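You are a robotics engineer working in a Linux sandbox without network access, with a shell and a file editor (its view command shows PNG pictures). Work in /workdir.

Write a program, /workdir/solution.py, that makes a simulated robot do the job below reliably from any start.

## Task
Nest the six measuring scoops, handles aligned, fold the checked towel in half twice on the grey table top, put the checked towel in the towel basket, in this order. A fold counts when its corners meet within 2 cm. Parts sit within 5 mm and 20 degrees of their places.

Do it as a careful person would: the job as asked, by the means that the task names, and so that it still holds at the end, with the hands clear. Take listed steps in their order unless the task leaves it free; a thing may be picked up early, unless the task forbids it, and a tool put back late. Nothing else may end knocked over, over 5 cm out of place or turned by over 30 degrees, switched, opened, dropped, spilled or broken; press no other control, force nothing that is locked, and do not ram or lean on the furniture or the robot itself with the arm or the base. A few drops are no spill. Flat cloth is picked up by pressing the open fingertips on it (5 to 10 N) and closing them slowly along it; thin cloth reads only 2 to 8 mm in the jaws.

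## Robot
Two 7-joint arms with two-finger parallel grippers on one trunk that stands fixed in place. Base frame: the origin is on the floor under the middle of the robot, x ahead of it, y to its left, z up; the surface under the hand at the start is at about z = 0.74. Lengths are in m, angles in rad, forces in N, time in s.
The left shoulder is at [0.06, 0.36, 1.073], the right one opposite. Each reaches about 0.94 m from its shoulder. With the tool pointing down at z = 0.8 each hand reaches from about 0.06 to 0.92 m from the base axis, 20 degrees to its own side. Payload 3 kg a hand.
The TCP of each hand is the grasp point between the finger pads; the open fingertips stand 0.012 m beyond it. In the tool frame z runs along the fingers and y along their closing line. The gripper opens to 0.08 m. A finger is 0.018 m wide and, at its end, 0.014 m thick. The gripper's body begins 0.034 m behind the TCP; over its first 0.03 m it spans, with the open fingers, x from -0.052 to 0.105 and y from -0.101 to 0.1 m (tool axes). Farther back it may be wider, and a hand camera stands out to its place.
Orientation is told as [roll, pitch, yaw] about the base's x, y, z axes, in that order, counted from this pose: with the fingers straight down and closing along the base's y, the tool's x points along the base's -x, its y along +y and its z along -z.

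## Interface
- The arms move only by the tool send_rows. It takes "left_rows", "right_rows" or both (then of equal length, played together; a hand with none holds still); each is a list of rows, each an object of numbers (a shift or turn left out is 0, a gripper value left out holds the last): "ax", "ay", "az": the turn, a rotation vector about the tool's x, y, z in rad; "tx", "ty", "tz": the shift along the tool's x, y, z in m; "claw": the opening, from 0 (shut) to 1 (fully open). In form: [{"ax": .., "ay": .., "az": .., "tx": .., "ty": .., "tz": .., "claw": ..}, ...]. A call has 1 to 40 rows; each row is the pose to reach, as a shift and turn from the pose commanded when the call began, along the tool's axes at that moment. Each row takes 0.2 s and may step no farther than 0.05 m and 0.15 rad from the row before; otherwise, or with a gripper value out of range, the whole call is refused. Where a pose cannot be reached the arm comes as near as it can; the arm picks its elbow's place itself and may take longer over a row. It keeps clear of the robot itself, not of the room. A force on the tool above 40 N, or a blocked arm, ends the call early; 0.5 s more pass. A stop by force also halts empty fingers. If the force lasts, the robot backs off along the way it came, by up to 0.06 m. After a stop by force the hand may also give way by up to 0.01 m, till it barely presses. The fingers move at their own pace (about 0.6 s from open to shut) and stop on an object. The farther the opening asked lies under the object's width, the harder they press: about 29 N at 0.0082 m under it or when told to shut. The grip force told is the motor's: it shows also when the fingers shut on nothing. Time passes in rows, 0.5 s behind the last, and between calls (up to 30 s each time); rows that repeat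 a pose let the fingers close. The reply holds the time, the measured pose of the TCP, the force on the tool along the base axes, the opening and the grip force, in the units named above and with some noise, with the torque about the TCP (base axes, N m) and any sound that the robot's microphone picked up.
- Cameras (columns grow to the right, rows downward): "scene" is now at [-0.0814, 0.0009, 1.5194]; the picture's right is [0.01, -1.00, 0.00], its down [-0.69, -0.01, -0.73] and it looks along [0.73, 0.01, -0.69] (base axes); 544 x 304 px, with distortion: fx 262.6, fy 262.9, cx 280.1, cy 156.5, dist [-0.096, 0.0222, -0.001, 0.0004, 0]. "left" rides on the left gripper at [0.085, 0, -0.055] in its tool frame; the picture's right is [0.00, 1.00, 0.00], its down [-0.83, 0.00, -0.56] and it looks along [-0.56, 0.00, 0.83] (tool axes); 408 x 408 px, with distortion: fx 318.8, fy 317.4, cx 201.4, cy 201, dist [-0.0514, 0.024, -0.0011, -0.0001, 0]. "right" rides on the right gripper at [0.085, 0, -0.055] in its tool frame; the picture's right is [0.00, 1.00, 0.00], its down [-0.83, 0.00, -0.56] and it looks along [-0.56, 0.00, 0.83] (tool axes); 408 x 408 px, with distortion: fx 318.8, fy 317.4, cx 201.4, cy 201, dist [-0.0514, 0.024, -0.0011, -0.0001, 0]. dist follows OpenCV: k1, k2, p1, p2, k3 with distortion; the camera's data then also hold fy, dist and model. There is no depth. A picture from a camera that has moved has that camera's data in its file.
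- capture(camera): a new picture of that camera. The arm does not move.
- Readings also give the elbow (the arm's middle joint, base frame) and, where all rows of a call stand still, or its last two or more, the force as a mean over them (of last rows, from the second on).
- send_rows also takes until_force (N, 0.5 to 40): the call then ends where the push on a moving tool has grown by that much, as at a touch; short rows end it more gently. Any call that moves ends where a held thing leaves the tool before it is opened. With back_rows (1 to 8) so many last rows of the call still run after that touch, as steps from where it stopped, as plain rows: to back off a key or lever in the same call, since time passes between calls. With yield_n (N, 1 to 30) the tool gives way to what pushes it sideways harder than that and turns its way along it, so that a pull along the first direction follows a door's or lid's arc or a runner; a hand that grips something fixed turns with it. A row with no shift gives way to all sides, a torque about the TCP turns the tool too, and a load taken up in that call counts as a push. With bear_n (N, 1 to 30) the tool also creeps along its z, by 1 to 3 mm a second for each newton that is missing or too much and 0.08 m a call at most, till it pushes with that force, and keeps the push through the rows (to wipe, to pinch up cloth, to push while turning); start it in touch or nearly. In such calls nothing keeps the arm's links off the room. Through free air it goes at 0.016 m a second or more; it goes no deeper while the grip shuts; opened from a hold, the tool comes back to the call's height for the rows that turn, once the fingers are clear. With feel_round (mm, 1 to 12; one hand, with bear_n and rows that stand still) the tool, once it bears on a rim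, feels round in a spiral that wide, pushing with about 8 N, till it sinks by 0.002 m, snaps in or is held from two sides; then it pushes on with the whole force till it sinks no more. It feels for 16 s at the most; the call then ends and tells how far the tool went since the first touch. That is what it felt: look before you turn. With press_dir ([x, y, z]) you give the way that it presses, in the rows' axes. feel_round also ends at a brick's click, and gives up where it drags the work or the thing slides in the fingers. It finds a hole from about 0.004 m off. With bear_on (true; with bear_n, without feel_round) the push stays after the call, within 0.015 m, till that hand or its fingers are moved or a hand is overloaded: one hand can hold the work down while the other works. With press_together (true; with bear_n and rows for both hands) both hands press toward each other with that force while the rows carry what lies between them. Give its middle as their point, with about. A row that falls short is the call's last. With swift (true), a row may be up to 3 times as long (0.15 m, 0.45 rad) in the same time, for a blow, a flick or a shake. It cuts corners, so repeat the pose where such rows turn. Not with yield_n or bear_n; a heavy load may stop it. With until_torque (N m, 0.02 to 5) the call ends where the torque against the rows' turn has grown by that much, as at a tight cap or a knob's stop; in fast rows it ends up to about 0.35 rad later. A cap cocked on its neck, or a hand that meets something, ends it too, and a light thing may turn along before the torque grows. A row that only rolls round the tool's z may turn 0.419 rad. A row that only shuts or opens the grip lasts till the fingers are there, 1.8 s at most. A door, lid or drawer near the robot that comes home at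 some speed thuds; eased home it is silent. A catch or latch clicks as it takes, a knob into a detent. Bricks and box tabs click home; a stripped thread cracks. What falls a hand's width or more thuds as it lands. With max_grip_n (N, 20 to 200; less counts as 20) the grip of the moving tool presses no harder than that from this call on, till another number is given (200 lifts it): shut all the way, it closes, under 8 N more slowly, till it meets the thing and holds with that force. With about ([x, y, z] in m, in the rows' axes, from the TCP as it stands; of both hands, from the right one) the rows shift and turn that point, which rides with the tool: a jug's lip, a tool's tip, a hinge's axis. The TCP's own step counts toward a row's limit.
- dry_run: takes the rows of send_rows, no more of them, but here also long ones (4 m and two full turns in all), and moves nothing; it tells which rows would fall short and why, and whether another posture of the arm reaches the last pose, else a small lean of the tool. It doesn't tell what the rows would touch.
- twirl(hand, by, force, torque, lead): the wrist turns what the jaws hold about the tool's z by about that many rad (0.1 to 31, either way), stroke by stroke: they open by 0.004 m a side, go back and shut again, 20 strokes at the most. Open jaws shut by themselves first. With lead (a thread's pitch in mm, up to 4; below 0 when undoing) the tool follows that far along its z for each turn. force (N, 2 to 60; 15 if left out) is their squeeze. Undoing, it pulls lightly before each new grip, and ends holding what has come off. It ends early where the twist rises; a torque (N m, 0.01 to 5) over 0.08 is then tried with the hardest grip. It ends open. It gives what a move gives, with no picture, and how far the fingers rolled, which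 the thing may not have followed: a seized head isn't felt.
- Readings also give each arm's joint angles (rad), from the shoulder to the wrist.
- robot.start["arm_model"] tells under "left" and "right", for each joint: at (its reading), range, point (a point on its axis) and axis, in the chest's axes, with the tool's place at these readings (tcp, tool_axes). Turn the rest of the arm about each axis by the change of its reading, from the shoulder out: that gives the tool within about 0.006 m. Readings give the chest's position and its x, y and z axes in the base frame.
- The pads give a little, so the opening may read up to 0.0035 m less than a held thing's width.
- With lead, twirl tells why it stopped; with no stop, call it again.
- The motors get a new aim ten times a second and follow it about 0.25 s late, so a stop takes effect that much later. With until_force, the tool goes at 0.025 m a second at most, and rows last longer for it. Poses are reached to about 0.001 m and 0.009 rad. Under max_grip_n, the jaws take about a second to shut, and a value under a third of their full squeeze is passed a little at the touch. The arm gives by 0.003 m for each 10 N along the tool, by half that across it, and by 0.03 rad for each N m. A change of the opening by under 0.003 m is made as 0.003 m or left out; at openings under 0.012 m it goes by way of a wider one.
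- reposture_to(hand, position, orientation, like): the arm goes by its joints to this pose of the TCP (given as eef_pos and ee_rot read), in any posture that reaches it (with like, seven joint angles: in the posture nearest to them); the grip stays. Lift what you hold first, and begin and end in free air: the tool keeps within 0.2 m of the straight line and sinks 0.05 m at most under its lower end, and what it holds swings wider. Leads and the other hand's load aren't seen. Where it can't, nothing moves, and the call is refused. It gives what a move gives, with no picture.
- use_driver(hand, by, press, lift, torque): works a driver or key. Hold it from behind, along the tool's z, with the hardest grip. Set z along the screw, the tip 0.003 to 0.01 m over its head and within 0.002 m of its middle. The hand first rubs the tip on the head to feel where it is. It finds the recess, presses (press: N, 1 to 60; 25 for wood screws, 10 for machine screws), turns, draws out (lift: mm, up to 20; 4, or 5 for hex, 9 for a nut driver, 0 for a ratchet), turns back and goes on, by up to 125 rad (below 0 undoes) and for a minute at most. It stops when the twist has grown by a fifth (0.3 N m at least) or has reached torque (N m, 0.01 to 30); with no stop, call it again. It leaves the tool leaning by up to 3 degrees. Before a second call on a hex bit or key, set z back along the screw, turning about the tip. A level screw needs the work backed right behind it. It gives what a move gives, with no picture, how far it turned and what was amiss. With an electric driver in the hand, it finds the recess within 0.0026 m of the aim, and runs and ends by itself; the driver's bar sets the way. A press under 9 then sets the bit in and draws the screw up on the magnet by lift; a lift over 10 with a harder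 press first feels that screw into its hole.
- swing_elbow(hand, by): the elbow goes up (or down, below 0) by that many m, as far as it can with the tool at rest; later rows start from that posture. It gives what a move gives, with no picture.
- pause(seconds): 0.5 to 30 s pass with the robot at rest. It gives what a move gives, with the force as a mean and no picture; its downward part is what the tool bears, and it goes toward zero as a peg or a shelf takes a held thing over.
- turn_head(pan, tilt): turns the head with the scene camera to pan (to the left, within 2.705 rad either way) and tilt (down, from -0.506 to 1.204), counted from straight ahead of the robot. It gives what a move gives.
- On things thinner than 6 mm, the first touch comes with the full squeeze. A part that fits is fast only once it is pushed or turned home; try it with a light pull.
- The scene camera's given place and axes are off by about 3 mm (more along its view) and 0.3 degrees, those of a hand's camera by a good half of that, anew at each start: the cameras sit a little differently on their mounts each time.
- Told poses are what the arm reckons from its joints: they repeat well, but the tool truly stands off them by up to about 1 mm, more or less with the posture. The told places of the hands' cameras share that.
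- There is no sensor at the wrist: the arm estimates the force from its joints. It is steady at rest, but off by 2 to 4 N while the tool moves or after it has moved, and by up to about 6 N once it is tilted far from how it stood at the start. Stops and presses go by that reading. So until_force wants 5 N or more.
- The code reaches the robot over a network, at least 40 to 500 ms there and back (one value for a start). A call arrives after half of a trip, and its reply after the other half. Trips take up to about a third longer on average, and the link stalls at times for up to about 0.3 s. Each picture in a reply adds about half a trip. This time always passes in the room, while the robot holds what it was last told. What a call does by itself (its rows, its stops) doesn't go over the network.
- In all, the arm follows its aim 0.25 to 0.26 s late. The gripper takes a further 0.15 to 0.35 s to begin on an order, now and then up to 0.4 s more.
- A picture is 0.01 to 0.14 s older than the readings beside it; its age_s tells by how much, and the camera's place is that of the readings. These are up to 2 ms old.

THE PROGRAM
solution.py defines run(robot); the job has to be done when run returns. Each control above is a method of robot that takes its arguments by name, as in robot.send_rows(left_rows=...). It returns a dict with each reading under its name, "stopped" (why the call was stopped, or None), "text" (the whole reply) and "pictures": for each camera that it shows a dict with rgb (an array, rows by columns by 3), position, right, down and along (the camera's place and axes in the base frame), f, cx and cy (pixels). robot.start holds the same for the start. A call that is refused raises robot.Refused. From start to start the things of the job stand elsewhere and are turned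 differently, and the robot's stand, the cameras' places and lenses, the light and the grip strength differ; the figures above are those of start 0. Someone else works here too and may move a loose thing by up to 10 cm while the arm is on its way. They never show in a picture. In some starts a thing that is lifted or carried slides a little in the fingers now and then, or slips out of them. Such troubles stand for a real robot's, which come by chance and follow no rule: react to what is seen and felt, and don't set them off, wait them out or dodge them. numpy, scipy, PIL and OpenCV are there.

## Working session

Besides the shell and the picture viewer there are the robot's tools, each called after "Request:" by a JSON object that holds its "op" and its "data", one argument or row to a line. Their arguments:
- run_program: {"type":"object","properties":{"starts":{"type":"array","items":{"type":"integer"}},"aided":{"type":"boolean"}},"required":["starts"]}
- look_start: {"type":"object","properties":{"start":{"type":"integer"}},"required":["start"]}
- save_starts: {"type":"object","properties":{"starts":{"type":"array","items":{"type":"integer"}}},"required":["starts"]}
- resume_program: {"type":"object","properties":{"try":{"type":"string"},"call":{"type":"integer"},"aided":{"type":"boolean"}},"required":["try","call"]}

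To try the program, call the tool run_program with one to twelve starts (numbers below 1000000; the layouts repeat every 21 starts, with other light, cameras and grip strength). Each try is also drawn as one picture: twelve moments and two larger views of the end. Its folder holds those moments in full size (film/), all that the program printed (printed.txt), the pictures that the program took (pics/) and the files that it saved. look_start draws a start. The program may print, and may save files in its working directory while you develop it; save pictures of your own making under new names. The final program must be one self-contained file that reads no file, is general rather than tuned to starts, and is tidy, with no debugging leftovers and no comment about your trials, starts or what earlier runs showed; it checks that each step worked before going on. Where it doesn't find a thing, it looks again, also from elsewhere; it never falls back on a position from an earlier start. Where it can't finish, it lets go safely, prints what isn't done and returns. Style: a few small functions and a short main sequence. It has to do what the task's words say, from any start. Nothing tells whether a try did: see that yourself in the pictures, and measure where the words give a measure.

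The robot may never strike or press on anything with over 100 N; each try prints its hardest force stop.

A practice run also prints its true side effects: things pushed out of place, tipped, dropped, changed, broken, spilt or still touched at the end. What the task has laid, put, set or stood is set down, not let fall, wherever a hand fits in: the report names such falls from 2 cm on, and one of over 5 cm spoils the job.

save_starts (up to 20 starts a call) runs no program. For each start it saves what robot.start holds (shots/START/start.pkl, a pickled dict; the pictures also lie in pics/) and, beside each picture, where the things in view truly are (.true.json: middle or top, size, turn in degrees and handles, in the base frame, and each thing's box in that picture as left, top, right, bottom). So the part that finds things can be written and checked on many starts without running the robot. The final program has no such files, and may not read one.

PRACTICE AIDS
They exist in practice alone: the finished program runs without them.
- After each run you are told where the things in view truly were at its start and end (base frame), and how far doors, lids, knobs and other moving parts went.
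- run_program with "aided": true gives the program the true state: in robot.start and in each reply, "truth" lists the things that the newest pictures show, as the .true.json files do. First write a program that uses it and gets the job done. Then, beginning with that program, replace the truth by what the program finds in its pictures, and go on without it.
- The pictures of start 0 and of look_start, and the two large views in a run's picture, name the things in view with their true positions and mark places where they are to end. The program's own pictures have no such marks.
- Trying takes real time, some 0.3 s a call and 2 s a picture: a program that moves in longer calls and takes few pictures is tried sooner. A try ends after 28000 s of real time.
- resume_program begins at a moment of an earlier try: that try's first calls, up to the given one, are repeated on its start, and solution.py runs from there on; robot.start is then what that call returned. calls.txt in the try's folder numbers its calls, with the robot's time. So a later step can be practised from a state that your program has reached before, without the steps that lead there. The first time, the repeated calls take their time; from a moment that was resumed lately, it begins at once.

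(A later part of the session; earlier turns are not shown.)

View /workdir/dev/m.png

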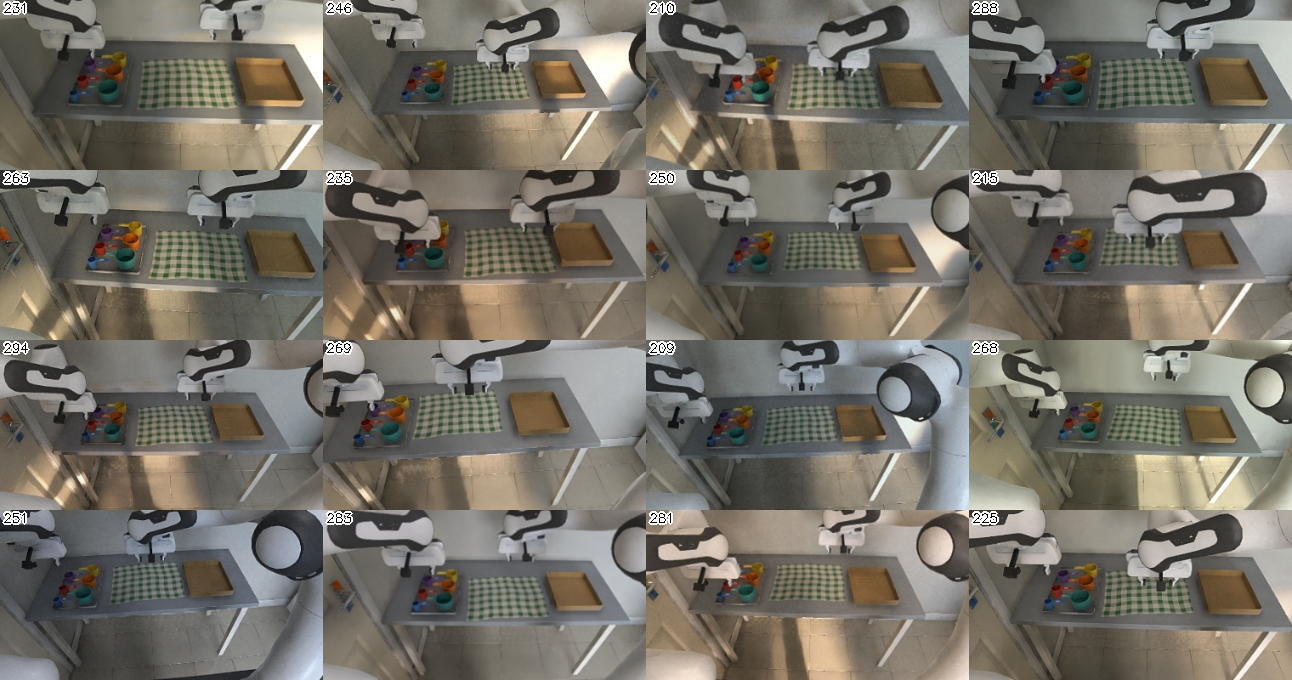

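```bash
cd /workdir && cat src/a_rig.py src/b_see.py src/c_act.py | diff - solution.py && echo same && wc -l solution.py && python3 dev/mock.py | tail -5
```

```text
same
950 solution.py
ok 212 calls 447.49999999999994 s
```

```bash
cd /workdir && sed -n 1,330p solution.py
```

```text
"""Nest the six measuring scoops, fold the checked towel twice and lay it in its basket.

Places are told in the table's frame: the origin lies on the top's front edge, x runs into the
table, y to the left and z up. A pose is [x, y, z, yaw, ahead, left]: the TCP, its turn about the
upright, and how far the fingers lean toward +x and +y. The four corners of a rectangle are listed
near left, near right, far right, far left.
"""
from collections import namedtuple
from contextlib import suppress
from itertools import product

import cv2
import numpy as np
from scipy import ndimage, optimize
from scipy.spatial.transform import Rotation

HANDS = ("left", "right")
SIDE = {"left": 1, "right": -1}
TABLE_Z = 0.74
LEFT_SHOULDER = np.array([0.06, 0.36])
FULL_OPENING = 0.08
FINGERTIP = 0.012
CAMERA = np.array([0.085, 0.0, -0.055])
FINGERS_DOWN = np.diag([-1.0, 1.0, -1.0])
PIXEL = 0.001

Scoop = namedtuple("Scoop", "name hues chroma radius handle_end")
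SCOOPS = [
    Scoop("teal", (150, 195), 0.08, 0.044, 0.089),
    Scoop("orange", (9, 33), 0.12, 0.039, 0.087),
    Scoop("yellow", (36, 65), 0.12, 0.0335, 0.0845),
    Scoop("purple", (250, 310), 0.045, 0.0285, 0.0825),
    Scoop("red", (-20, 9), 0.10, 0.023, 0.080),
    Scoop("blue", (200, 240), 0.055, 0.018, 0.078),
]
HANDLE_WIDTH = 0.0175
CUP_HEIGHT = 0.05
CUP_POINTS = 90
TAPER = 0.05
RIM_Z = 0.0535
NEST_STEP = 0.0037
PINCH_OPENING = 0.02
RELEASE_GAP = 0.016

TOWEL_SIDES = {1: (0.156, 0.423), 2: (0.16, 0.211)}
Fold = namedtuple("Fold", "draw_x draw_z far_x fall skew")
FIRST_FOLD = Fold(-0.074, 0.058, 0.193, (0.0375, 0.03), 0.0)
SECOND_FOLD = Fold(-0.148, 0.11, 0.206, 0.03, -0.002)
FOLD_ARC = ((1.45, 0.85), (1.05, 0.93), (0.55, 0.74))
LAY_LEAN = -0.35
LAY_Z = 0.032
BASKET_RIM_Z = 0.04


class Trouble(Exception):
    """A step did not go as planned."""


def expect(condition, otherwise):
    if not condition:
        raise Trouble(otherwise)


# ---------------------------------------------------------------- geometry

def heading(angle):
    return np.array([np.cos(angle), np.sin(angle)])


def azimuth(vector):
    return np.arctan2(vector[1], vector[0])


def wrapped(angle, middle=0.0):
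    return (angle - middle + np.pi) % (2 * np.pi) + middle - np.pi


def turned(points, angle):
    return np.asarray(points) @ np.array([heading(angle), heading(angle + np.pi / 2)])


def distance(a, b):
    return np.linalg.norm(np.subtract(a, b), axis=-1)


def pose(xy, z, yaw, ahead=0.0, left=0.0):
    return np.array([*xy, z, yaw, ahead, left])


def shifted(tool, x=0.0, y=0.0, z=0.0):
    return tool + [x, y, z, 0, 0, 0]


def tool_axes(tool):
    rotation = Rotation.from_rotvec([tool[5], -tool[4], 0]) * Rotation.from_euler("z", tool[3])
    return rotation.as_matrix() @ FINGERS_DOWN


def placing(point, tool):
    """The pose that brings this point of the tool, instead of the TCP, to the given place."""
    return shifted(tool, *(-tool_axes(tool) @ point))


def overhead(xy, height, yaw, lean):
    """The pose that holds the hand's camera over a place, leaning it toward straight down."""
    return placing(CAMERA, pose(xy, height, yaw, *(-lean * heading(yaw))))


# ---------------------------------------------------------------- the robot

class Rig:
    """The robot, moved and read in the table's frame."""

    def __init__(self, robot):
        self.robot, self.state = robot, robot.start
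        self.origin = np.array([0.0, 0.0, TABLE_Z])
        self.grey = {}
        self.camera_error = {hand: np.zeros(3) for hand in HANDS}

    def pose(self, hand):
        place = self.state[hand + "_eef_pos"] - self.origin
        turn = Rotation.from_euler("xyz", self.state[hand + "_ee_rot"]).as_matrix()
        ahead, left = -turn[:2, 2] / np.sinc(np.arccos(min(turn[2, 2], 1.0)) / np.pi)
        yaw = azimuth(Rotation.from_rotvec([-left, ahead, 0]).apply(turn[:, 0]))
        return np.array([*place, wrapped(yaw, -SIDE[hand]), ahead, left])

    def width(self, hand):
        return self.state[hand + "_grip_width"]

    def within_reach(self, xy):
        """The nearest place that the left hand reaches with ease."""
        shoulder = LEFT_SHOULDER - self.origin[:2]
        return shoulder + (xy - shoulder) * min(1.0, 0.74 / distance(xy, shoulder))

    def command(self, control, **arguments):
        try:
            self.state = getattr(self.robot, control)(**arguments)
        except self.robot.Refused as refusal:
            raise Trouble(refusal) from None

    def row(self, hand, tool, opening):
        now = self.pose(hand)
        back = tool_axes(now).T
        turn = Rotation.from_matrix(back @ tool_axes(tool)).as_rotvec()
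        row = dict(zip(("tx", "ty", "tz", "ax", "ay", "az"), [*back @ (tool - now)[:3], *turn]))
        if opening is not None:
            row["claw"] = opening / FULL_OPENING
        return {key: float(value) for key, value in row.items()}

    def play(self, paths, openings, **options):
        """Play poses row by row. Tells whether an until_force call ended at a touch."""
        for first in range(0, len(openings), 40):
            part = slice(first, first + 40)
            rows = {hand + "_rows": [self.row(hand, *row) for row in zip(path[part], openings[part])]
                    for hand, path in paths.items()}
            self.command("send_rows", **rows, **options)
            if self.state["stopped"]:
                expect("until_force" in options, self.state["stopped"])
                return True
            free = slice(2 if "bear_n" in options else 3)
            for hand, path in paths.items():
                expect(distance(self.pose(hand)[free], path[part][-1][free]) < 0.01,
                       f"the {hand} hand cannot reach its place")
        return False

    def move(self, goals, step=0.04, opening=None, **options):
        """Move the hands together, in straight lines through their lists of poses."""
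        stops = np.array([[self.pose(hand), *poses] for hand, poses in goals.items()])
        legs = []
        for start, end in zip(stops.swapaxes(0, 1), stops.swapaxes(0, 1)[1:]):
            rows = max(distance(start[:, :3], end[:, :3]).max() / step,
                       distance(start[:, 3:], end[:, 3:]).max() / 0.13)
            legs.extend(np.linspace(start, end, int(rows) + 2)[1:])
        paths = dict(zip(goals, np.swapaxes(legs, 0, 1)))
        return self.play(paths, [opening] * len(legs), **options)

    def stay(self, hands, openings, **options):
        self.play({hand: [self.pose(hand)] * len(openings) for hand in hands}, openings, **options)

    def rise(self, hands, by, **options):
        self.move({hand: [shifted(self.pose(hand), z=by)] for hand in hands}, 0.02, **options)

    def raise_elbow(self, hand):
        """Bring the elbow up over the arm, so that it does not swing out toward a wall."""
        self.command("swing_elbow", hand=hand, by=0.3)

    def look(self, hand):
        view = View(self.robot.capture(camera=hand)["pictures"][hand], self.origin)
        view.place -= tool_axes(self.pose(hand)) @ self.camera_error[hand]
        if hand not in self.grey:
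            self.grey[hand] = view.table_grey()
        view.rgb /= self.grey[hand]
        return view


# ---------------------------------------------------------------- seeing

def greenness(rgb):
    return np.log(rgb) @ np.float32([-0.5, 1, -0.5])


def warmth(rgb):
    return np.log(rgb) @ np.float32([1, 0, -1])


def likeness(rgb, scoops):
    """From 0 to 1: how strongly each pixel shows the colour of one of these scoops."""
    chroma = rgb @ np.exp(2j * np.pi / 3 * np.arange(3)) / rgb.sum(axis=-1)
    total = np.zeros(chroma.shape)
    for scoop in scoops:
        low, high = np.radians(scoop.hues)
        inside = wrapped(np.angle(chroma), low + np.pi) < high
        total += inside * np.clip(np.abs(chroma) / scoop.chroma - 0.5, 0, 1)
    return ndimage.grey_closing(total, 4)


def morph(mask, operation, size):
    kernel = cv2.getStructuringElement(cv2.MORPH_ELLIPSE, (int(size / PIXEL) | 1,) * 2)
    return cv2.morphologyEx(mask.astype(np.uint8), operation, kernel) > 0


def largest(mask):
    labels, count = ndimage.label(mask)
    return labels == np.bincount(labels[mask], minlength=2)[1:].argmax() + 1 if count else mask


def grid(middle, reach, z):
    """The points of a level patch, PIXEL apart."""
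    axes = [np.arange(m - r, m + r, PIXEL) for m, r in zip(middle, np.broadcast_to(reach, 2))]
    return np.stack(np.broadcast_arrays(axes[0][:, None], axes[1], z), axis=-1)


class View:
    """A picture with its camera's place in the table's frame."""

    def __init__(self, picture, origin):
        self.picture = picture
        self.place = picture["position"] - origin
        self.axes = np.array([picture[key] for key in ("right", "down", "along")])
        self.rgb = cv2.GaussianBlur(np.float32(picture["rgb"]), (0, 0), 0.8) + 4

    def pixels(self, points):
        """The columns and the rows at which the picture shows these points."""
        picture = self.picture
        x, y, z = np.moveaxis((points - self.place) @ self.axes.T, -1, 0)
        x, y = (np.clip(v / np.maximum(z, 1e-3), -1, 1) for v in (x, y))
        k1, k2, p1, p2, k3 = picture["dist"]
        r2 = x * x + y * y
        scale = 1 + r2 * (k1 + r2 * (k2 + r2 * k3))
        u = picture["cx"] + picture["f"] * (x * scale + 2 * p1 * x * y + p2 * (r2 + 2 * x * x))
        v = picture["cy"] + picture["fy"] * (y * scale + p1 * (r2 + 2 * y * y) + 2 * p2 * x * y)
        return u, v

    def sample(self, image, points, outside=0.0):
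        return ndimage.map_coordinates(image, self.pixels(points)[::-1], order=1, cval=outside)

    def table_grey(self):
        """The colour of the grey top: the commonest in the upper picture, leaving tan things out."""
        rgb = cv2.blur(self.rgb, (5, 5))[:len(self.rgb) * 2 // 3].reshape(-1, 3)
        rgb = rgb[warmth(rgb) < np.median(warmth(rgb)) + 0.2]
        green = greenness(rgb)
        counts, bounds = np.histogram(green, np.arange(-0.3, 0.3, 0.003))
        commonest = bounds[ndimage.gaussian_filter1d(counts, 1.5).argmax()] + 0.0015
        rgb = rgb[np.abs(green - commonest) < 0.008]
        return np.median(rgb / rgb[:, 1:2], axis=0)


def front_edge(view):
    """The x of the longest sharp step in colour across the picture, leaving green things out."""
    points = grid(view.place[:2] - [0.1, 0], (0.12, 0.3), 0.0)[:, ::3]
    steps = 0
    for image in (np.log(view.rgb[..., 1]), 2 * warmth(view.rgb)):
        image = ndimage.median_filter(view.sample(image, points), (13, 3))
        steps = np.hypot(steps, ndimage.gaussian_filter(image, (2, 1), order=(1, 0)))
    green = morph(view.sample(greenness(view.rgb), points) > 0.07, cv2.MORPH_DILATE, 0.005)
    scores = np.where(green, 0, steps / (steps + 0.03)).mean(axis=1)
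    return points[scores.argmax(), 0, 0] if scores.max() > 0.3 else None


def cloth_points(view, points):
    """Those of the points that the towel covers: its green stripes with the gaps filled."""
    green, warm, light = (view.sample(image, points)
                          for image in (greenness(view.rgb), warmth(view.rgb), view.rgb[..., 1]))
    green = np.where((warm > -0.35) & (warm < 0.42), green, 0)
    checks = morph(green > 0.2, cv2.MORPH_OPEN, 0.005)
    green *= np.minimum(1, light / (0.85 * ndimage.uniform_filter(light, 65) + 1))
    stripes = morph(ndimage.uniform_filter(green, 3) > 0.058, cv2.MORPH_OPEN, 0.005)
    stripes = ndimage.binary_propagation(checks, mask=stripes & morph(checks, cv2.MORPH_DILATE, 0.062))
    return points[largest(morph(stripes, cv2.MORPH_CLOSE, 0.045))][:, :2]


def corner(cloth, outward):
    """The cloth's corner that lies outermost along both of the two outward axes."""
    spread = cloth @ np.transpose(outward)
    tip = np.median(spread[np.argsort(spread.sum(axis=1))[-60:]], axis=0)
    close = spread[distance(spread, tip) < 0.025]
    return np.percentile(close, 99, axis=0) @ np.asarray(outward)


def corners_of(cloth, ahead):
    """The cloth's four corners, as seen along that one of its axes which is nearest to ahead."""
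    angle = np.radians(cv2.minAreaRect(np.float32(cloth))[2])
    angle += np.round((ahead - angle) / (np.pi / 2)) * np.pi / 2
    return np.array([corner(cloth, turned(np.diag(signs), angle))
                     for signs in ((-1, 1), (-1, -1), (1, -1), (1, 1))])


def scoop_guess(view, pile, z=RIM_Z):
    """The rough [x, y, z, heading of the handle] of a scoop with those nested in it, or None."""
    scoop, colour = pile[0], likeness(view.rgb, pile)
    points = grid((0.24, 0.28), (0.26, 0.41), z)
    patch = morph(view.sample(colour, points) > 0.7, cv2.MORPH_CLOSE, 0.007)
    depth = ndimage.distance_transform_edt(ndimage.binary_fill_holes(patch))
    if not 0.6 < depth.max() * PIXEL / scoop.radius < 1.5:
        return None
    cup = points[depth >= depth.max() - 1].mean(axis=0)
    guesses = [np.array([*cup, angle]) for angle in np.arange(-np.pi, np.pi, 0.05)]
    along = np.linspace(scoop.radius + 0.012, scoop.handle_end - 0.006, 12)
    rays = np.stack(np.broadcast_arrays(along[:, None], [-0.017, -0.005, 0.005, 0.017], 0), axis=-1)
    return max(guesses, key=lambda at: (view.sample(colour, on_scoop(rays, at)) @ [-1, 2, 2, -1]).sum())


def on_scoop(points, at):
    return np.concatenate([turned(points[..., :2], at[3]), points[..., 2:]], axis=-1) + at[:3]


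def silhouette(view, scoop, at, wall):
    """Points of a scoop's outline in this view, in its own axes, and the way outward from each."""
    radial = heading(np.linspace(0.6, 2 * np.pi - 0.6, CUP_POINTS)).T
    along = np.linspace(scoop.radius + 0.004, scoop.handle_end - 0.002, 20)
```

```bash
cd /workdir && sed -n 330,640p solution.py
```

```text
    along = np.linspace(scoop.radius + 0.004, scoop.handle_end - 0.002, 20)
    top = np.vstack([scoop.radius * radial,
                     *([(x, side * HANDLE_WIDTH / 2) for x in along] for side in (1, -1)),
                     [(scoop.handle_end, y) for y in np.linspace(-0.006, 0.006, 8)]])
    outward = np.vstack([radial, [(0, 1)] * 20, [(0, -1)] * 20, [(1, 0)] * 8])
    eye = turned(view.place[:2] - at[:2], -at[3])
    facing = np.sum((eye - top) * outward, axis=1) > TAPER * (view.place[2] - at[2])
    drop = (facing * np.repeat([wall, 0.003], [CUP_POINTS, 48]))[:, None]
    return np.hstack([top - TAPER * drop * outward, -drop]), np.hstack([outward, 0 * drop])


def scoop_fit(view, pile, guess, held=(), wall=CUP_HEIGHT):
    """Fit a scoop's outline. Gives [x, y, z, heading] and how well its visible part matches."""
    used = CUP_POINTS if len(pile) > 1 else None
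    outline, outward = (part[:used] for part in silhouette(view, pile[0], guess, wall))
    colour = likeness(view.rgb, pile)
    colour[ndimage.binary_dilation(likeness(view.rgb, held) > 0.5, iterations=3)] = np.nan

    def contrast(at, band):
        offsets = np.multiply.outer(np.linspace(-band, band, 8), outward)
        profile = view.sample(colour, on_scoop(outline + offsets, at), np.nan)
        return profile[:4].mean(axis=0) - profile[4:].mean(axis=0)

    def misfit(at, band):
        return 1.5 * (at[3] - guess[3]) ** 2 - np.nansum(contrast(at, band)) / len(outline)

    at = guess
    for band in (0.008, 0.003, 0.0012):
        simplex = at + np.vstack([np.zeros(4), np.diag([1, 1, 2, 15]) * band / 2])
        at = optimize.minimize(misfit, at, (band,), "Nelder-Mead",
                               options={"initial_simplex": simplex, "xatol": 1e-4, "fatol": 1e-3}).x
    cup = contrast(at, 0.003)[:CUP_POINTS]
    return at, np.nansum(cup) / max(np.isfinite(cup).sum(), 0.35 * CUP_POINTS)


def fallen_pose(views, scoop, near):
    """The cup's middle and the axes of a scoop that may lie any way up: those that best cover its colour."""
    top, sides = CUP_HEIGHT / 2, (-HANDLE_WIDTH / 2, HANDLE_WIDTH / 2)
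    cup = [(*(scoop.radius + TAPER * (z - top)) * heading(angle), z)
           for angle in np.arange(20) * np.pi / 10 for z in (-top, top)]
    handle = list(product((scoop.radius, scoop.handle_end), sides, (top - 0.003, top)))
    gains = [np.float32(likeness(view.rgb, [scoop]) + likeness(view.rgb, SCOOPS) - 1)[::2, ::2].copy()
             for view in views]

    def axes(at):
        return Rotation.from_euler("ZYZ", at[3:]).as_matrix()

    def misfit(at):
        points, total = np.vstack([cup, handle]) @ axes(at).T + at[:3], 0.0
        for view, gain in zip(views, gains):
            cover = np.zeros_like(gain)
            for part in np.split(np.int32(np.column_stack(view.pixels(points)) * 8), [len(cup)]):
                cv2.fillConvexPoly(cover, cv2.convexHull(part), 1, shift=4)
            total -= np.vdot(cover, gain)
        return total

    places = [*zip(near[:2] - 0.06, near[:2] + 0.06), (0.015, 0.11)]
    sectors = product(((-0.3, 2.4), (1.8, 4.5), (3.9, 6.6)), ((0, 1), (1, 2), (2, np.pi)), [(-4, 4)])
    fits = [optimize.differential_evolution(misfit, [*places, *sector], maxiter=100, tol=0.003, polish=False)
            for sector in sectors]
    at = min(fits, key=lambda fit: fit.fun).x
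    return at[:3], axes(at)


def handle_heading(view, scoop, at):
    """The way that a scoop's handle sticks out of the nest."""
    ways = heading(np.arange(-np.pi, np.pi, 0.01)).T
    ring = at[:3] + 0.058 * np.c_[ways, np.zeros(len(ways))]
    return azimuth((view.sample(likeness(view.rgb, [scoop]), ring) > 0.8) @ ways)


def towel_in(view):
    return cloth_points(view, grid((0.22, view.place[1]), (0.29, 0.32), 0.002))


def basket_in(view):
    points = grid((0.26, view.place[1]), (0.25, 0.32), BASKET_RIM_Z)
    tan = view.sample(warmth(view.rgb), points) > 0.45
    return points[largest(morph(tan, cv2.MORPH_OPEN, 0.005))][:, :2]


# ---------------------------------------------------------------- looking round

def park_left(rig, y):
    here, parked = rig.pose("left"), pose((0.1, y), 0.24, 0.5)
    if distance(here, parked) > 0.03:
        rig.raise_elbow("left")
        rig.move({"left": [shifted(here, z=max(0.0, 0.18 - here[2])), parked]})


def survey(rig, x, y):
    """A picture straight down from high over a place, by the right hand."""
    here = rig.pose("right")
    clear = shifted(here, z=max(0.0, 0.15 - here[2]))
    rig.move({"right": [clear, overhead((x, y), 0.5, np.pi, 0.59)]}, opening=FULL_OPENING)
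    return rig.look("right")


def find_table(rig):
    """Put the frame's origin on the table's front edge."""
    rig.move({"left": [pose((0.5, 0.3), 0.3, 0.0)]})
    for x, y in ((0.62, -0.1), (0.55, -0.2), (0.7, -0.3)):
        edge = front_edge(survey(rig, x, y))
        if edge is not None:
            rig.origin[0] = edge
            return
    raise Trouble("the table's edge is not in sight")


def find_flat(rig, outline_in, y, ahead=0.0):
    """The corners of the towel or of the basket, looked for from over y and then from beside it."""
    for y in (y, y - 0.2, y + 0.2):
        for _ in range(3):
            y = np.clip(y, -0.65, rig.pose("left")[1] - 0.26)
            outline = outline_in(survey(rig, 0.11, y))
            if len(outline) * PIXEL ** 2 < 0.012:
                break
            if np.abs(outline[:, 1] - y).max() < 0.275:
                return corners_of(outline, ahead)
            y = outline[:, 1].mean()
    raise Trouble("it is not in sight")


# ---------------------------------------------------------------- the scoops

def sightings(rig, pile, seen):
    """Rough places of a scoop: where it was last seen, then where one lookout after another shows it."""
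    scoop = pile[0]
    for lookout in (None, (0.3, 0.15), (0.3, 0.45), (0.15, 0.0)):
        if lookout:
            rig.move({"left": [pose((0.07, lookout[0]), 0.32, 0.0, left=lookout[1])]})
            view = rig.look("left")
            seen.update({other: scoop_guess(view, [other]) for other in SCOOPS if seen[other] is None})
            seen[scoop] = scoop_guess(view, pile)
        for _ in range(3):
            if seen[scoop] is not None:
                yield seen[scoop]
    raise Trouble(f"the {scoop.name} scoop is nowhere to be seen")


def find_pile(rig, pile, seen, hover, held=()):
    """Measure a scoop, with those nested in it, from the pose that hover gives for its place."""
    for at in sightings(rig, pile, seen):
        rig.move({"left": [hover(at)]}, 0.03)
        rig.raise_elbow("left")
        view = rig.look("left")
        guess = at if held else scoop_guess(view, pile, at[2])
        found, match = (None, 0) if guess is None else scoop_fit(view, pile, guess, held)
        seen[pile[0]] = found if match > 0.43 else None
        if seen[pile[0]] is not None:
            found[2] = found[2] if found[2] > RIM_Z + 0.02 else RIM_Z
            if distance(found[:2], at[:2]) < 0.015:
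                return found, view


def find_nest(rig, count, seen, yaw):
    return find_pile(rig, SCOOPS[:count], seen, lambda at: pose(at[:2], 0.15, yaw))


def calibrate(rig, seen):
    """Measure the largest scoop from opposite sides: half the gap is the error of the camera's place."""
    first, second = (find_nest(rig, 1, seen, yaw)[0] for yaw in (-np.pi / 2, np.pi / 2))
    error = (second - first)[:3] / 2
    if np.linalg.norm(error) < 0.007:
        rig.camera_error["left"] = error @ tool_axes(rig.pose("left"))


def in_nest(level, nest, aligned):
    return np.array([*nest[:2], RIM_Z + level * NEST_STEP, aligned])


def pinch(scoop, at, grip, above=0.0):
    """The pose that has a scoop's wall between the fingers. grip: its turn from the handle, and a side."""
    yaw = wrapped(at[3] + grip[0])
    outward = grip[1] * heading(yaw + np.pi / 2)
    wall = at[:2] + (scoop.radius - 0.0025) * outward
    return placing([0, 0, FINGERTIP], pose(wall, at[2] - 0.015 + above, yaw, *(-TAPER * outward)))


def room_at(point, seen):
    """How far a point lies from the nearest cup or handle."""
    gaps = []
    for scoop, at in seen.items():
        if at is not None:
            x, y = turned(point - at[:2], -at[3])
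            gaps += [np.hypot(x, y) - scoop.radius,
                     np.hypot(x - np.clip(x, 0, scoop.handle_end), y) - HANDLE_WIDTH / 2]
    return min(gaps)


def best_grip(rig, scoop, at, aligned, seen):
    """The grip that is within reach, leaves the outer finger room and turns the wrist least."""
    def cost(grip):
        before, after = wrapped(np.array([at[3], aligned]) + grip[0])
        finger = at[:2] + (scoop.radius + 0.0145) * grip[1] * heading(before + np.pi / 2)
        return ((before + 0.2) ** 4 + (after - 0.2) ** 4 + 100 * (max(abs(before), abs(after)) > 1.95)
                + finger[0] + 600 * distance(finger, rig.within_reach(finger)) - 3000 * room_at(finger, seen))

    return min(((turn, side) for turn in np.arange(16) * np.pi / 8 for side in (1, -1)), key=cost)


def holds_wall(rig):
    return 0.002 < rig.width("left") < 0.008


def lower(rig, tool, height):
    """Go over a pose at that height and feel down to it. Tells whether nothing was in the way."""
    here = rig.pose("left")
    rig.move({"left": [shifted(place, z=height - place[2]) for place in (here, tool)]}, 0.02)
    rig.move({"left": [tool]}, 0.005, until_force=6)
    return rig.pose("left")[2] < tool[2] + 0.008


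def insert(rig, level, grip, aligned, seen):
    """Turn the held scoop, carry it over the nest, line it up by sight and lower it."""
    scoop = SCOOPS[level]

    def over(place):
        return pinch(scoop, in_nest(level, place, aligned), grip, 0.06)

    turn = over(rig.within_reach(seen[scoop][:2]))
    rig.move({"left": [shifted(rig.pose("left"), z=turn[2] - rig.pose("left")[2]), turn]}, 0.02)
    nest, view = find_pile(rig, SCOOPS[:level], seen, over, [scoop])
    goal = in_nest(level, nest, aligned)
    expected = goal + (shifted(rig.pose("left"), z=0.06) - over(nest))[:4]
    held, match = scoop_fit(view, [scoop], expected)
    expect(match > 0.45 and holds_wall(rig), "it has slipped")
    aim = goal + np.clip((expected - held) * [1, 1, 0, 1], -0.09, 0.09)
    release = pinch(scoop, aim, grip, RELEASE_GAP)
    nudges = 0.003 * np.array([(0, 0), (1, 0), (0, 1), (-1, 0), (0, -1)])
    expect(any(lower(rig, shifted(release, *nudge), turn[2]) for nudge in nudges), "it does not go in")


def add_scoop(rig, level, aligned, seen):
    """Pinch a scoop by its wall and put it into the nest; if it will not go in, put it back."""
    scoop = SCOOPS[level]

    def hover(at):
        return pinch(scoop, at, best_grip(rig, scoop, at, aligned, seen), 0.085)

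    at, _ = find_pile(rig, [scoop], seen, hover)
    grip = best_grip(rig, scoop, at, aligned, seen)
    try:
        rig.move({"left": [hover(at), pinch(scoop, at, grip, 0.028)]})
        expect(lower(rig, pinch(scoop, at, grip), rig.pose("left")[2]), "the fingers met something")
        rig.stay(["left"], [0.0], max_grip_n=30)
        expect(holds_wall(rig), "it is not in the jaws")
        insert(rig, level, grip, aligned, seen)
    except Trouble:
        if holds_wall(rig):
            lower(rig, pinch(scoop, at, grip), 0.135)
        raise
    finally:
        rig.stay(["left"], [0.014], max_grip_n=200)
        rig.rise(["left"], 0.04)
        rig.stay(["left"], [PINCH_OPENING])


def turn_handle(rig, at, aligned):
    """Push the handle of a nested scoop round with the side of the fingers."""
    stray = wrapped(at[3] - aligned)
    angles = aligned + np.sign(stray) * np.linspace(abs(stray) + 0.5, 0.275, 12)
    arc = [pose(at[:2] + 0.069 * heading(angle), at[2] + FINGERTIP - 0.005, wrapped(2 * aligned + np.pi) / 2)
           for angle in angles]
    rig.stay(["left"], [0.0])
    if lower(rig, arc[0], 0.11):
        rig.move({"left": [*arc[1:], arc[-2]]}, 0.005)
    rig.rise(["left"], 0.04)
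    rig.stay(["left"], [PINCH_OPENING])


def stand_up(rig, scoop, middle, axis, place):
    """Take a tipped scoop across its cup and set it down at a free place, leaning the hand to right it."""
    middle = middle + 0.003 * axis
    opening, clear = min(2 * scoop.radius + 0.012, FULL_OPENING), max(middle[2] + 0.05, 0.125)
    yaw, goal = azimuth(-axis), pose(place, 0.02, -2.5, *(-min(np.arccos(axis[2]), 1.2) * heading(-2.5)))
    if not -2.5 < yaw < 2.1:  # beyond the wrist's range: only turn it, for the next round to right it
        yaw, goal = azimuth(axis), pose(place, 0.015, np.pi - 2.2)
    rig.stay(["left"], [opening])
    try:
        lower(rig, pose(middle[:2], middle[2] + 0.005, yaw), clear)
        rig.stay(["left"], [0.0])
        expect(rig.width("left") > scoop.radius, "it is not in the jaws")
        lower(rig, goal, clear)
    finally:
        rig.stay(["left"], [opening] * 3)
        back = placing([0, 0, 0.06], rig.pose("left"))
        rig.move({"left": [back, shifted(back, z=0.07)]}, 0.015)
        rig.stay(["left"], [PINCH_OPENING])


def recover(rig, scoop, seen):
    """Find a lost scoop and measure it from three sides, standing it up until it is upright."""
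    place = np.array([0.16, seen[SCOOPS[0]][1] - 0.22])
    for _ in range(5):
        near, views = next(sightings(rig, [scoop], seen)), []
        for yaw in (-1.5, 0.0, 1.5):
            rig.move({"left": [pose(rig.within_reach(near[:2]), 0.19, yaw)]})
            views.append(rig.look("left"))
        rig.raise_elbow("left")
        middle, axes = fallen_pose(views, scoop, near)
        if axes[2, 2] > 0.97:
            seen[scoop] = np.array([*(middle + axes[:, 2] * CUP_HEIGHT / 2), azimuth(axes[:, 0])])
            return
        stand_up(rig, scoop, middle, axes[:, 2], place)
        seen[scoop] = np.array([*place, RIM_Z, 0.0])
    raise Trouble("it will not stand")


def nest_scoop(rig, level, aligned, seen):
    """Do what the scoop still needs. seen holds each scoop's last measured place, or None."""
```

```bash
cd /workdir && sed -n 640,950p solution.py
```

```text
    """Do what the scoop still needs. seen holds each scoop's last measured place, or None."""
    scoop = SCOOPS[level]
    if seen[scoop] is None:
        recover(rig, scoop, seen)
    if distance(seen[scoop][:3], in_nest(level, seen[SCOOPS[0]], aligned)[:3]) < 0.015:
        turn_handle(rig, seen[scoop], aligned)
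    else:
        add_scoop(rig, level, aligned, seen)


def is_nested(rig, level, aligned, seen):
    """Whether the scoop is seen sunk into the nest, its handle over the others."""
    scoop, last = SCOOPS[level], seen[SCOOPS[0]]
    try:
        nest, view = find_nest(rig, level + 1, seen, np.clip(rig.pose("left")[3], -2, 2))
    except Trouble:  # the scoop may be perched on the nest and hide its outline
        expect(last is not None, "the nest is nowhere to be seen")
        seen.update({SCOOPS[0]: last, scoop: None})
        return False
    goal = in_nest(level, nest, handle_heading(view, scoop, in_nest(level, nest, aligned)))
    at, match = scoop_fit(view, [scoop], goal, wall=NEST_STEP)
    inside = match > 0.55 and np.all(np.abs(at - goal)[:3] < [0.01, 0.01, 0.015])
    seen[scoop] = in_nest(level, nest, at[3]) if inside else None
    return inside and abs(wrapped(at[3] - aligned)) < 0.14


def nest_scoops(rig):
    seen = dict.fromkeys(SCOOPS)
    rig.move({"right": [pose((0.0, -0.3), 0.3, np.pi)]})
    rig.stay(["left"], [PINCH_OPENING])
    calibrate(rig, seen)
    aligned = find_nest(rig, 1, seen, 0.0)[0][3]
    for level in range(1, len(SCOOPS)):
        persist(rig, f"nest the {SCOOPS[level].name} scoop", nest_scoop, is_nested, level, aligned, seen)


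# ---------------------------------------------------------------- the towel

class Towel:
    """Where the towel's corners lie, and the y of the lane beside the basket in which it is folded."""

    def __init__(self, rig):
        park_left(rig, 0.3)
        self.rig, self.corners = rig, find_flat(rig, towel_in, -0.05)
        middle = self.corners[:, 1].mean()
        basket = find_flat(rig, basket_in, middle - 0.38)
        self.lane = np.clip(basket[:, 1].max() + 0.267, middle - 0.035, middle + 0.035)

    def find(self):
        park_left(self.rig, self.lane + 0.38)
        self.corners = find_flat(self.rig, towel_in, self.corners[:, 1].mean(), own_heading(self.corners))
        return self.corners

    def has_size(self, folds):
        """Whether it had, when last seen, the size that so many folds leave."""
        sides = np.sort(distance(self.corners, np.roll(self.corners, 1, axis=0)))
        excess = sides - np.repeat(TOWEL_SIDES[folds], 2)
        return -0.04 < excess.min() and excess.max() < 0.028


def own_heading(corners):
    return azimuth(corners[2] + corners[3] - corners[0] - corners[1])


def slide(rig, corners, goal):
    """Press on the towel and slide it to goal: a wide one with both hands, a long one by its front."""
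    turn = wrapped(own_heading(goal) - own_heading(corners))
    opening, yaw = FULL_OPENING, np.pi - max(turn, 0.0)
    if distance(corners[0], corners[1]) > 0.3:
        opening, yaw = 0.04, own_heading(corners)
        presses = {"left": ([0.69, 0.07, 0.02, 0.22], yaw + 1.3),
                   "right": ([0.07, 0.69, 0.22, 0.02], yaw - 1.3)}
    elif distance(corners[1], corners[2]) > 0.3 and abs(turn) < 0.2:
        presses = {"right": ([0.41, 0.41, 0.09, 0.09], yaw)}
    else:
        presses = {"right": ([0.25] * 4, yaw)}
    starts = {hand: pose(share @ corners, 0.023, yaw) for hand, (share, yaw) in presses.items()}
    rig.move({hand: [shifted(start, z=0.1), start] for hand, start in starts.items()}, opening=opening)
    rig.stay(presses, [opening] * 11, bear_n=7)
    rig.move({hand: [pose(share @ goal, rig.pose(hand)[2], yaw + turn)]
              for hand, (share, yaw) in presses.items()}, 0.008, bear_n=7)
    rig.rise(presses, 0.06)


def bring_to_edge(rig, towel, aim, target, slack):
    """Slide the towel until aim tells of a point at target and a turn of 0. slack: in x and in turn."""
    for _ in range(6):
        anchor, turn = aim(towel.corners)
        if np.all(np.abs([*(anchor - target), turn]) < [slack[0], 0.02, slack[1]]):
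            return towel.corners
        start = towel.corners
        towel.corners = turned(start - anchor, -turn) + target + [0.04 * (abs(turn) > 0.5), 0]
        slide(rig, start, towel.corners)
        towel.find()
    raise Trouble("it will not lie at the table's edge")


def see_corner(rig, hand, near, outward, beyond=-np.inf):
    """A corner of the towel from close by, leaving out what lies before x = beyond."""
    points = grid(near - 0.01 * np.array(outward), 0.065, 0.002)
    cloth = cloth_points(rig.look(hand), points[points[:, 0, 0] > beyond])
    found = corner(cloth, np.diag(outward)) if len(cloth) > 300 else None
    return found if found is not None and distance(found, near) < 0.05 else None


def holds_cloth(rig, hand):
    return 0.0009 < rig.width(hand) < 0.012


def check_cloth(rig, hands):
    for hand in hands:
        expect(holds_cloth(rig, hand), f"it is not in the {hand} hand")


def grip_flap(rig, flaps):
    """Take what sticks out over the table's edge by its faces: one finger rises under it."""
    def finger_at(flap, x, z, opening=FULL_OPENING):
        return placing([0, np.sign(flap[3]) * opening / 2, FINGERTIP], pose((x, flap[1]), z, *flap[3:]))

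    def paths(flap):
        low = max(0.007 - FULL_OPENING * np.sin(flap[4]), -0.03)
        under, edge = max(flap[0] + 0.005, -0.012), -0.004 - 0.008 * abs(np.cos(flap[3]))
        behind = flap[0] - 0.011
        arc = ((0.1, 0.22), (0.23, 0.43), (0.39, 0.62), (0.57, 0.78), (0.78, 0.91), (1.0, 1.0))
        return ([finger_at(flap, behind, 0.03)],
                [finger_at(flap, behind, low), finger_at(flap, under, low)],
                [finger_at(flap, under + a * (edge - under), low + b * (0.004 - low)) for a, b in arc],
                [finger_at(flap, edge, 0.004, max(opening + 0.005, 0.012)) for opening in closing])

    closing = [*np.arange(0.075, 0.014, -0.005), 0.0, 0.0, 0.0, 0.0]
    approach, dive, rise, shut = (dict(zip(flaps, stage)) for stage in zip(*map(paths, flaps.values())))
    rig.move(approach, opening=FULL_OPENING)
    rig.move(dive, 0.015)
    rig.play(rise, [FULL_OPENING] * 6)
    rig.play(shut, closing)
    check_cloth(rig, flaps)
    rig.rise(flaps, 0.025)


def take_near_edge(rig, corners, flaps, watched):
    """Look at the near corners and grip the flaps. Gives how far they lay to the left."""
    rig.move({hand: [pose((0.008, flap[1]), 0.13, flap[3], 0.0, flap[5])] for hand, flap in flaps.items()},
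             opening=FULL_OPENING)
    found = [see_corner(rig, hand, corners[k], (-1, SIDE[hand])) for hand, k in watched.items()]
    expect(all(place is not None for place in found), "it has been moved")
    off = np.mean(found - corners[list(watched.values())], axis=0)
    expect(np.linalg.norm(off) < 0.015, "it has been moved")
    grip_flap(rig, {hand: shifted(flap, y=off[1]) for hand, flap in flaps.items()})
    return off[1]


def fingertips(flaps, x, aside, z, lean=0.0):
    """The poses that hold the flaps taut, with the fingertips at x (one for both, or each its own)."""
    return {hand: placing([0, 0, FINGERTIP], pose((own_x, flap[1] + aside + SIDE[hand] * 0.0015),
                                                  z, flap[3], lean, flap[5]))
            for (hand, flap), own_x in zip(flaps.items(), np.broadcast_to(x, 2))}


def carry(rig, flaps, step, *stops):
    rig.move({hand: [fingertips(flaps, *stop)[hand] for stop in stops] for hand in flaps}, step)
    check_cloth(rig, flaps)


def withdraw(rig, hands):
    rig.rise(hands, 0.05)
    rig.move({hand: [shifted(rig.pose(hand), -0.06 * (rig.pose(hand)[0] > 0.1), SIDE[hand] * 0.03, 0.09)]
              for hand in hands})


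def fold_over(rig, towel, flaps, watched, fold):
    """Lay the near edge on the far one. watched names the near corner that a hand's camera follows."""
    corners = towel.corners
    off = take_near_edge(rig, corners, flaps, watched)
    far = {hand: np.array([fold.far_x, corners[3 - k, 1] + off]) for hand, k in watched.items()}

    def landing():
        xs, ys = np.transpose(list(far.values()))
        return xs - fold.fall, ys.mean() - corners[list(watched.values()), 1].mean() + fold.skew

    x, aside = landing()
    radius = distance(corners[1], corners[2]) / 2 - 0.032
    carry(rig, flaps, 0.02, (fold.draw_x, off, fold.draw_z))
    carry(rig, flaps, 0.015, *((x - back * radius, aside, up * radius) for back, up in FOLD_ARC),
          (x - 0.05, aside, 0.47 * radius))
    for hand, place in far.items():
        found = see_corner(rig, hand, place, (1, SIDE[hand]), x.min() - 0.03)
        far[hand] = place if found is None else found
    x, aside = landing()
    carry(rig, flaps, 0.008, (x - 0.045, aside, 0.45 * radius),
          (x - 0.018, aside, LAY_Z + 0.11 * radius, LAY_LEAN), (x, aside, LAY_Z, LAY_LEAN))
    openings = np.arange(0.012, 0.05, 0.006)
    rig.play({hand: [fingertips(flaps, x + opening / 2, aside, LAY_Z, LAY_LEAN)[hand] for opening in openings]
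              for hand in flaps}, openings)
    towel.corners = np.roll(corners, -1, axis=0)
    withdraw(rig, flaps)


def fold_first(rig, towel):
    def aim(corners):
        return corners[:2].mean(axis=0), azimuth(corners[0] - corners[1]) - np.pi / 2

    expect(distance(*towel.corners[1:3]) > 0.25 < distance(*towel.corners[:2]), "it does not lie open")
    corners = bring_to_edge(rig, towel, aim, (-0.013, towel.lane), (0.003, 0.012))
    flaps = {"left": pose(corners[0] - [0, 0.015], 0, 1.5, 0.36),
             "right": pose(corners[1] + [0, 0.015], 0, -1.5, 0.36)}
    fold_over(rig, towel, flaps, {"left": 0, "right": 1}, FIRST_FOLD)


def fold_second(rig, towel):
    def aim(corners):
        return corners[:2].mean(axis=0), azimuth(corners[2] - corners[1])

    expect(distance(*towel.corners[1:3]) > 0.35, "it no longer lies as a strip")
    middle = np.clip(0.0, towel.lane - 0.08, towel.lane + 0.06)
    corners = bring_to_edge(rig, towel, aim, (-0.016, middle), (0.004, 0.05))
    flaps = {"left": pose((corners[0, 0], corners[1, 1] + 0.141), 0, -np.pi / 2, 0.36, -0.15),
             "right": pose(corners[1] + [0, 0.014], 0, np.pi / 2, 0.36, 0.15)}
    fold_over(rig, towel, flaps, {"right": 1}, SECOND_FOLD)


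def is_folded_once(rig, towel):
    towel.find()
    return towel.has_size(1)


def is_folded_twice(rig, towel):
    towel.find()
    return towel.has_size(2)


def lay_in_basket(rig, towel):
    """Lift the folded towel by its four corners and lay it along the basket's diagonal."""
    slant = -0.4

    def aim(corners):
        return corners[1], wrapped(azimuth(corners[3] - corners[1]) - slant)

    expect(towel.has_size(2) and towel.corners[:, 1].mean() > towel.lane - 0.2, "it has left the top")
    corners = bring_to_edge(rig, towel, aim, (-0.032, towel.lane + 0.06), (0.006, 0.1))
    basket = find_flat(rig, basket_in, towel.lane - 0.39)
    rig.move({"right": [pose((0.008, corners[1, 1]), 0.2, np.pi / 2 + slant)]})
    grip_flap(rig, {"right": pose(corners[1] - [0, 0.013], 0, np.pi / 2 + slant, *(0.9 * heading(slant)))})
    length = distance(corners[1], corners[3]) - 0.028
    rig.move({"right": [pose(corners[1] + 0.06 * heading(slant), length + 0.07, np.pi / 2 + slant)]}, 0.02)
    check_cloth(rig, ["right"])
    angle = own_heading(basket) - 0.645
    end, along = basket.mean(axis=0) - 0.085 * heading(angle), heading(angle)

    def at(back, z, lean=0.2 * along):
        return pose(end + back * along, z, np.pi / 2 + angle, *lean)

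    rig.move({"right": [at(length - 0.02, length + 0.07, (0.2, 0))]}, 0.02)
    rig.stay(["right"], [None] * 4)
    check_cloth(rig, ["right"])
    rig.move({"right": [at(length - 0.02, length, (0.2, 0)), at(0.42 * length + 0.02, 0.62 * length),
                        at(0.02, 0.074), at(0.0, 0.03)]}, 0.015)
    rig.move({"right": [at(-0.015, 0.03)]}, 0.003, opening=0.044)
    towel.corners = basket
    rig.move({"right": [at(-0.015, 0.08)]}, 0.008)


def is_in_basket(rig, towel):
    basket = np.float32(find_flat(rig, basket_in, towel.lane - 0.39))
    return all(cv2.pointPolygonTest(basket, place.tolist(), False) > 0 for place in towel.find())


# ---------------------------------------------------------------- the job

def let_go(rig):
    """Lower what the shut hands still hold onto the top, open them and lift them clear."""
    shut = {hand: rig.pose(hand) for hand in HANDS if rig.width(hand) < 0.012}
    if not shut:
        return
    try:
        if any(holds_cloth(rig, hand) and tool[2] > 0.04 for hand, tool in shut.items()):
            rig.move({hand: [pose((max(x, 0.08), y), height, yaw, 0.0, left) for height in (z, 0.065)]
                      for hand, (x, y, z, yaw, _, left) in shut.items()}, 0.02)
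    finally:
        rig.stay(shut, [0.05])
    withdraw(rig, shut)


def persist(rig, task, attempt, has_worked, *arguments):
    """Attempt a task until it is seen to have worked."""
    for _ in range(4):
        try:
            attempt(rig, *arguments)
        except Trouble as trouble:
            print(f"Trying to {task}: {trouble}.")
            let_go(rig)
        if has_worked(rig, *arguments):
            return
    raise Trouble(f"could not {task}")


def run(robot):
    rig = Rig(robot)
    to_do = ["nest the scoops", "fold the towel twice", "put the towel in its basket"]
    try:
        find_table(rig)
        nest_scoops(rig)
        to_do.pop(0)
        towel = Towel(rig)
        persist(rig, "fold the towel once", fold_first, is_folded_once, towel)
        persist(rig, "fold the towel again", fold_second, is_folded_twice, towel)
        to_do.pop(0)
        persist(rig, "lay the towel in its basket", lay_in_basket, is_in_basket, towel)
    except Trouble as trouble:
        print(f"Not done: {', '.join(to_do)} ({trouble}).")
        with suppress(Trouble):
            let_go(rig)
```

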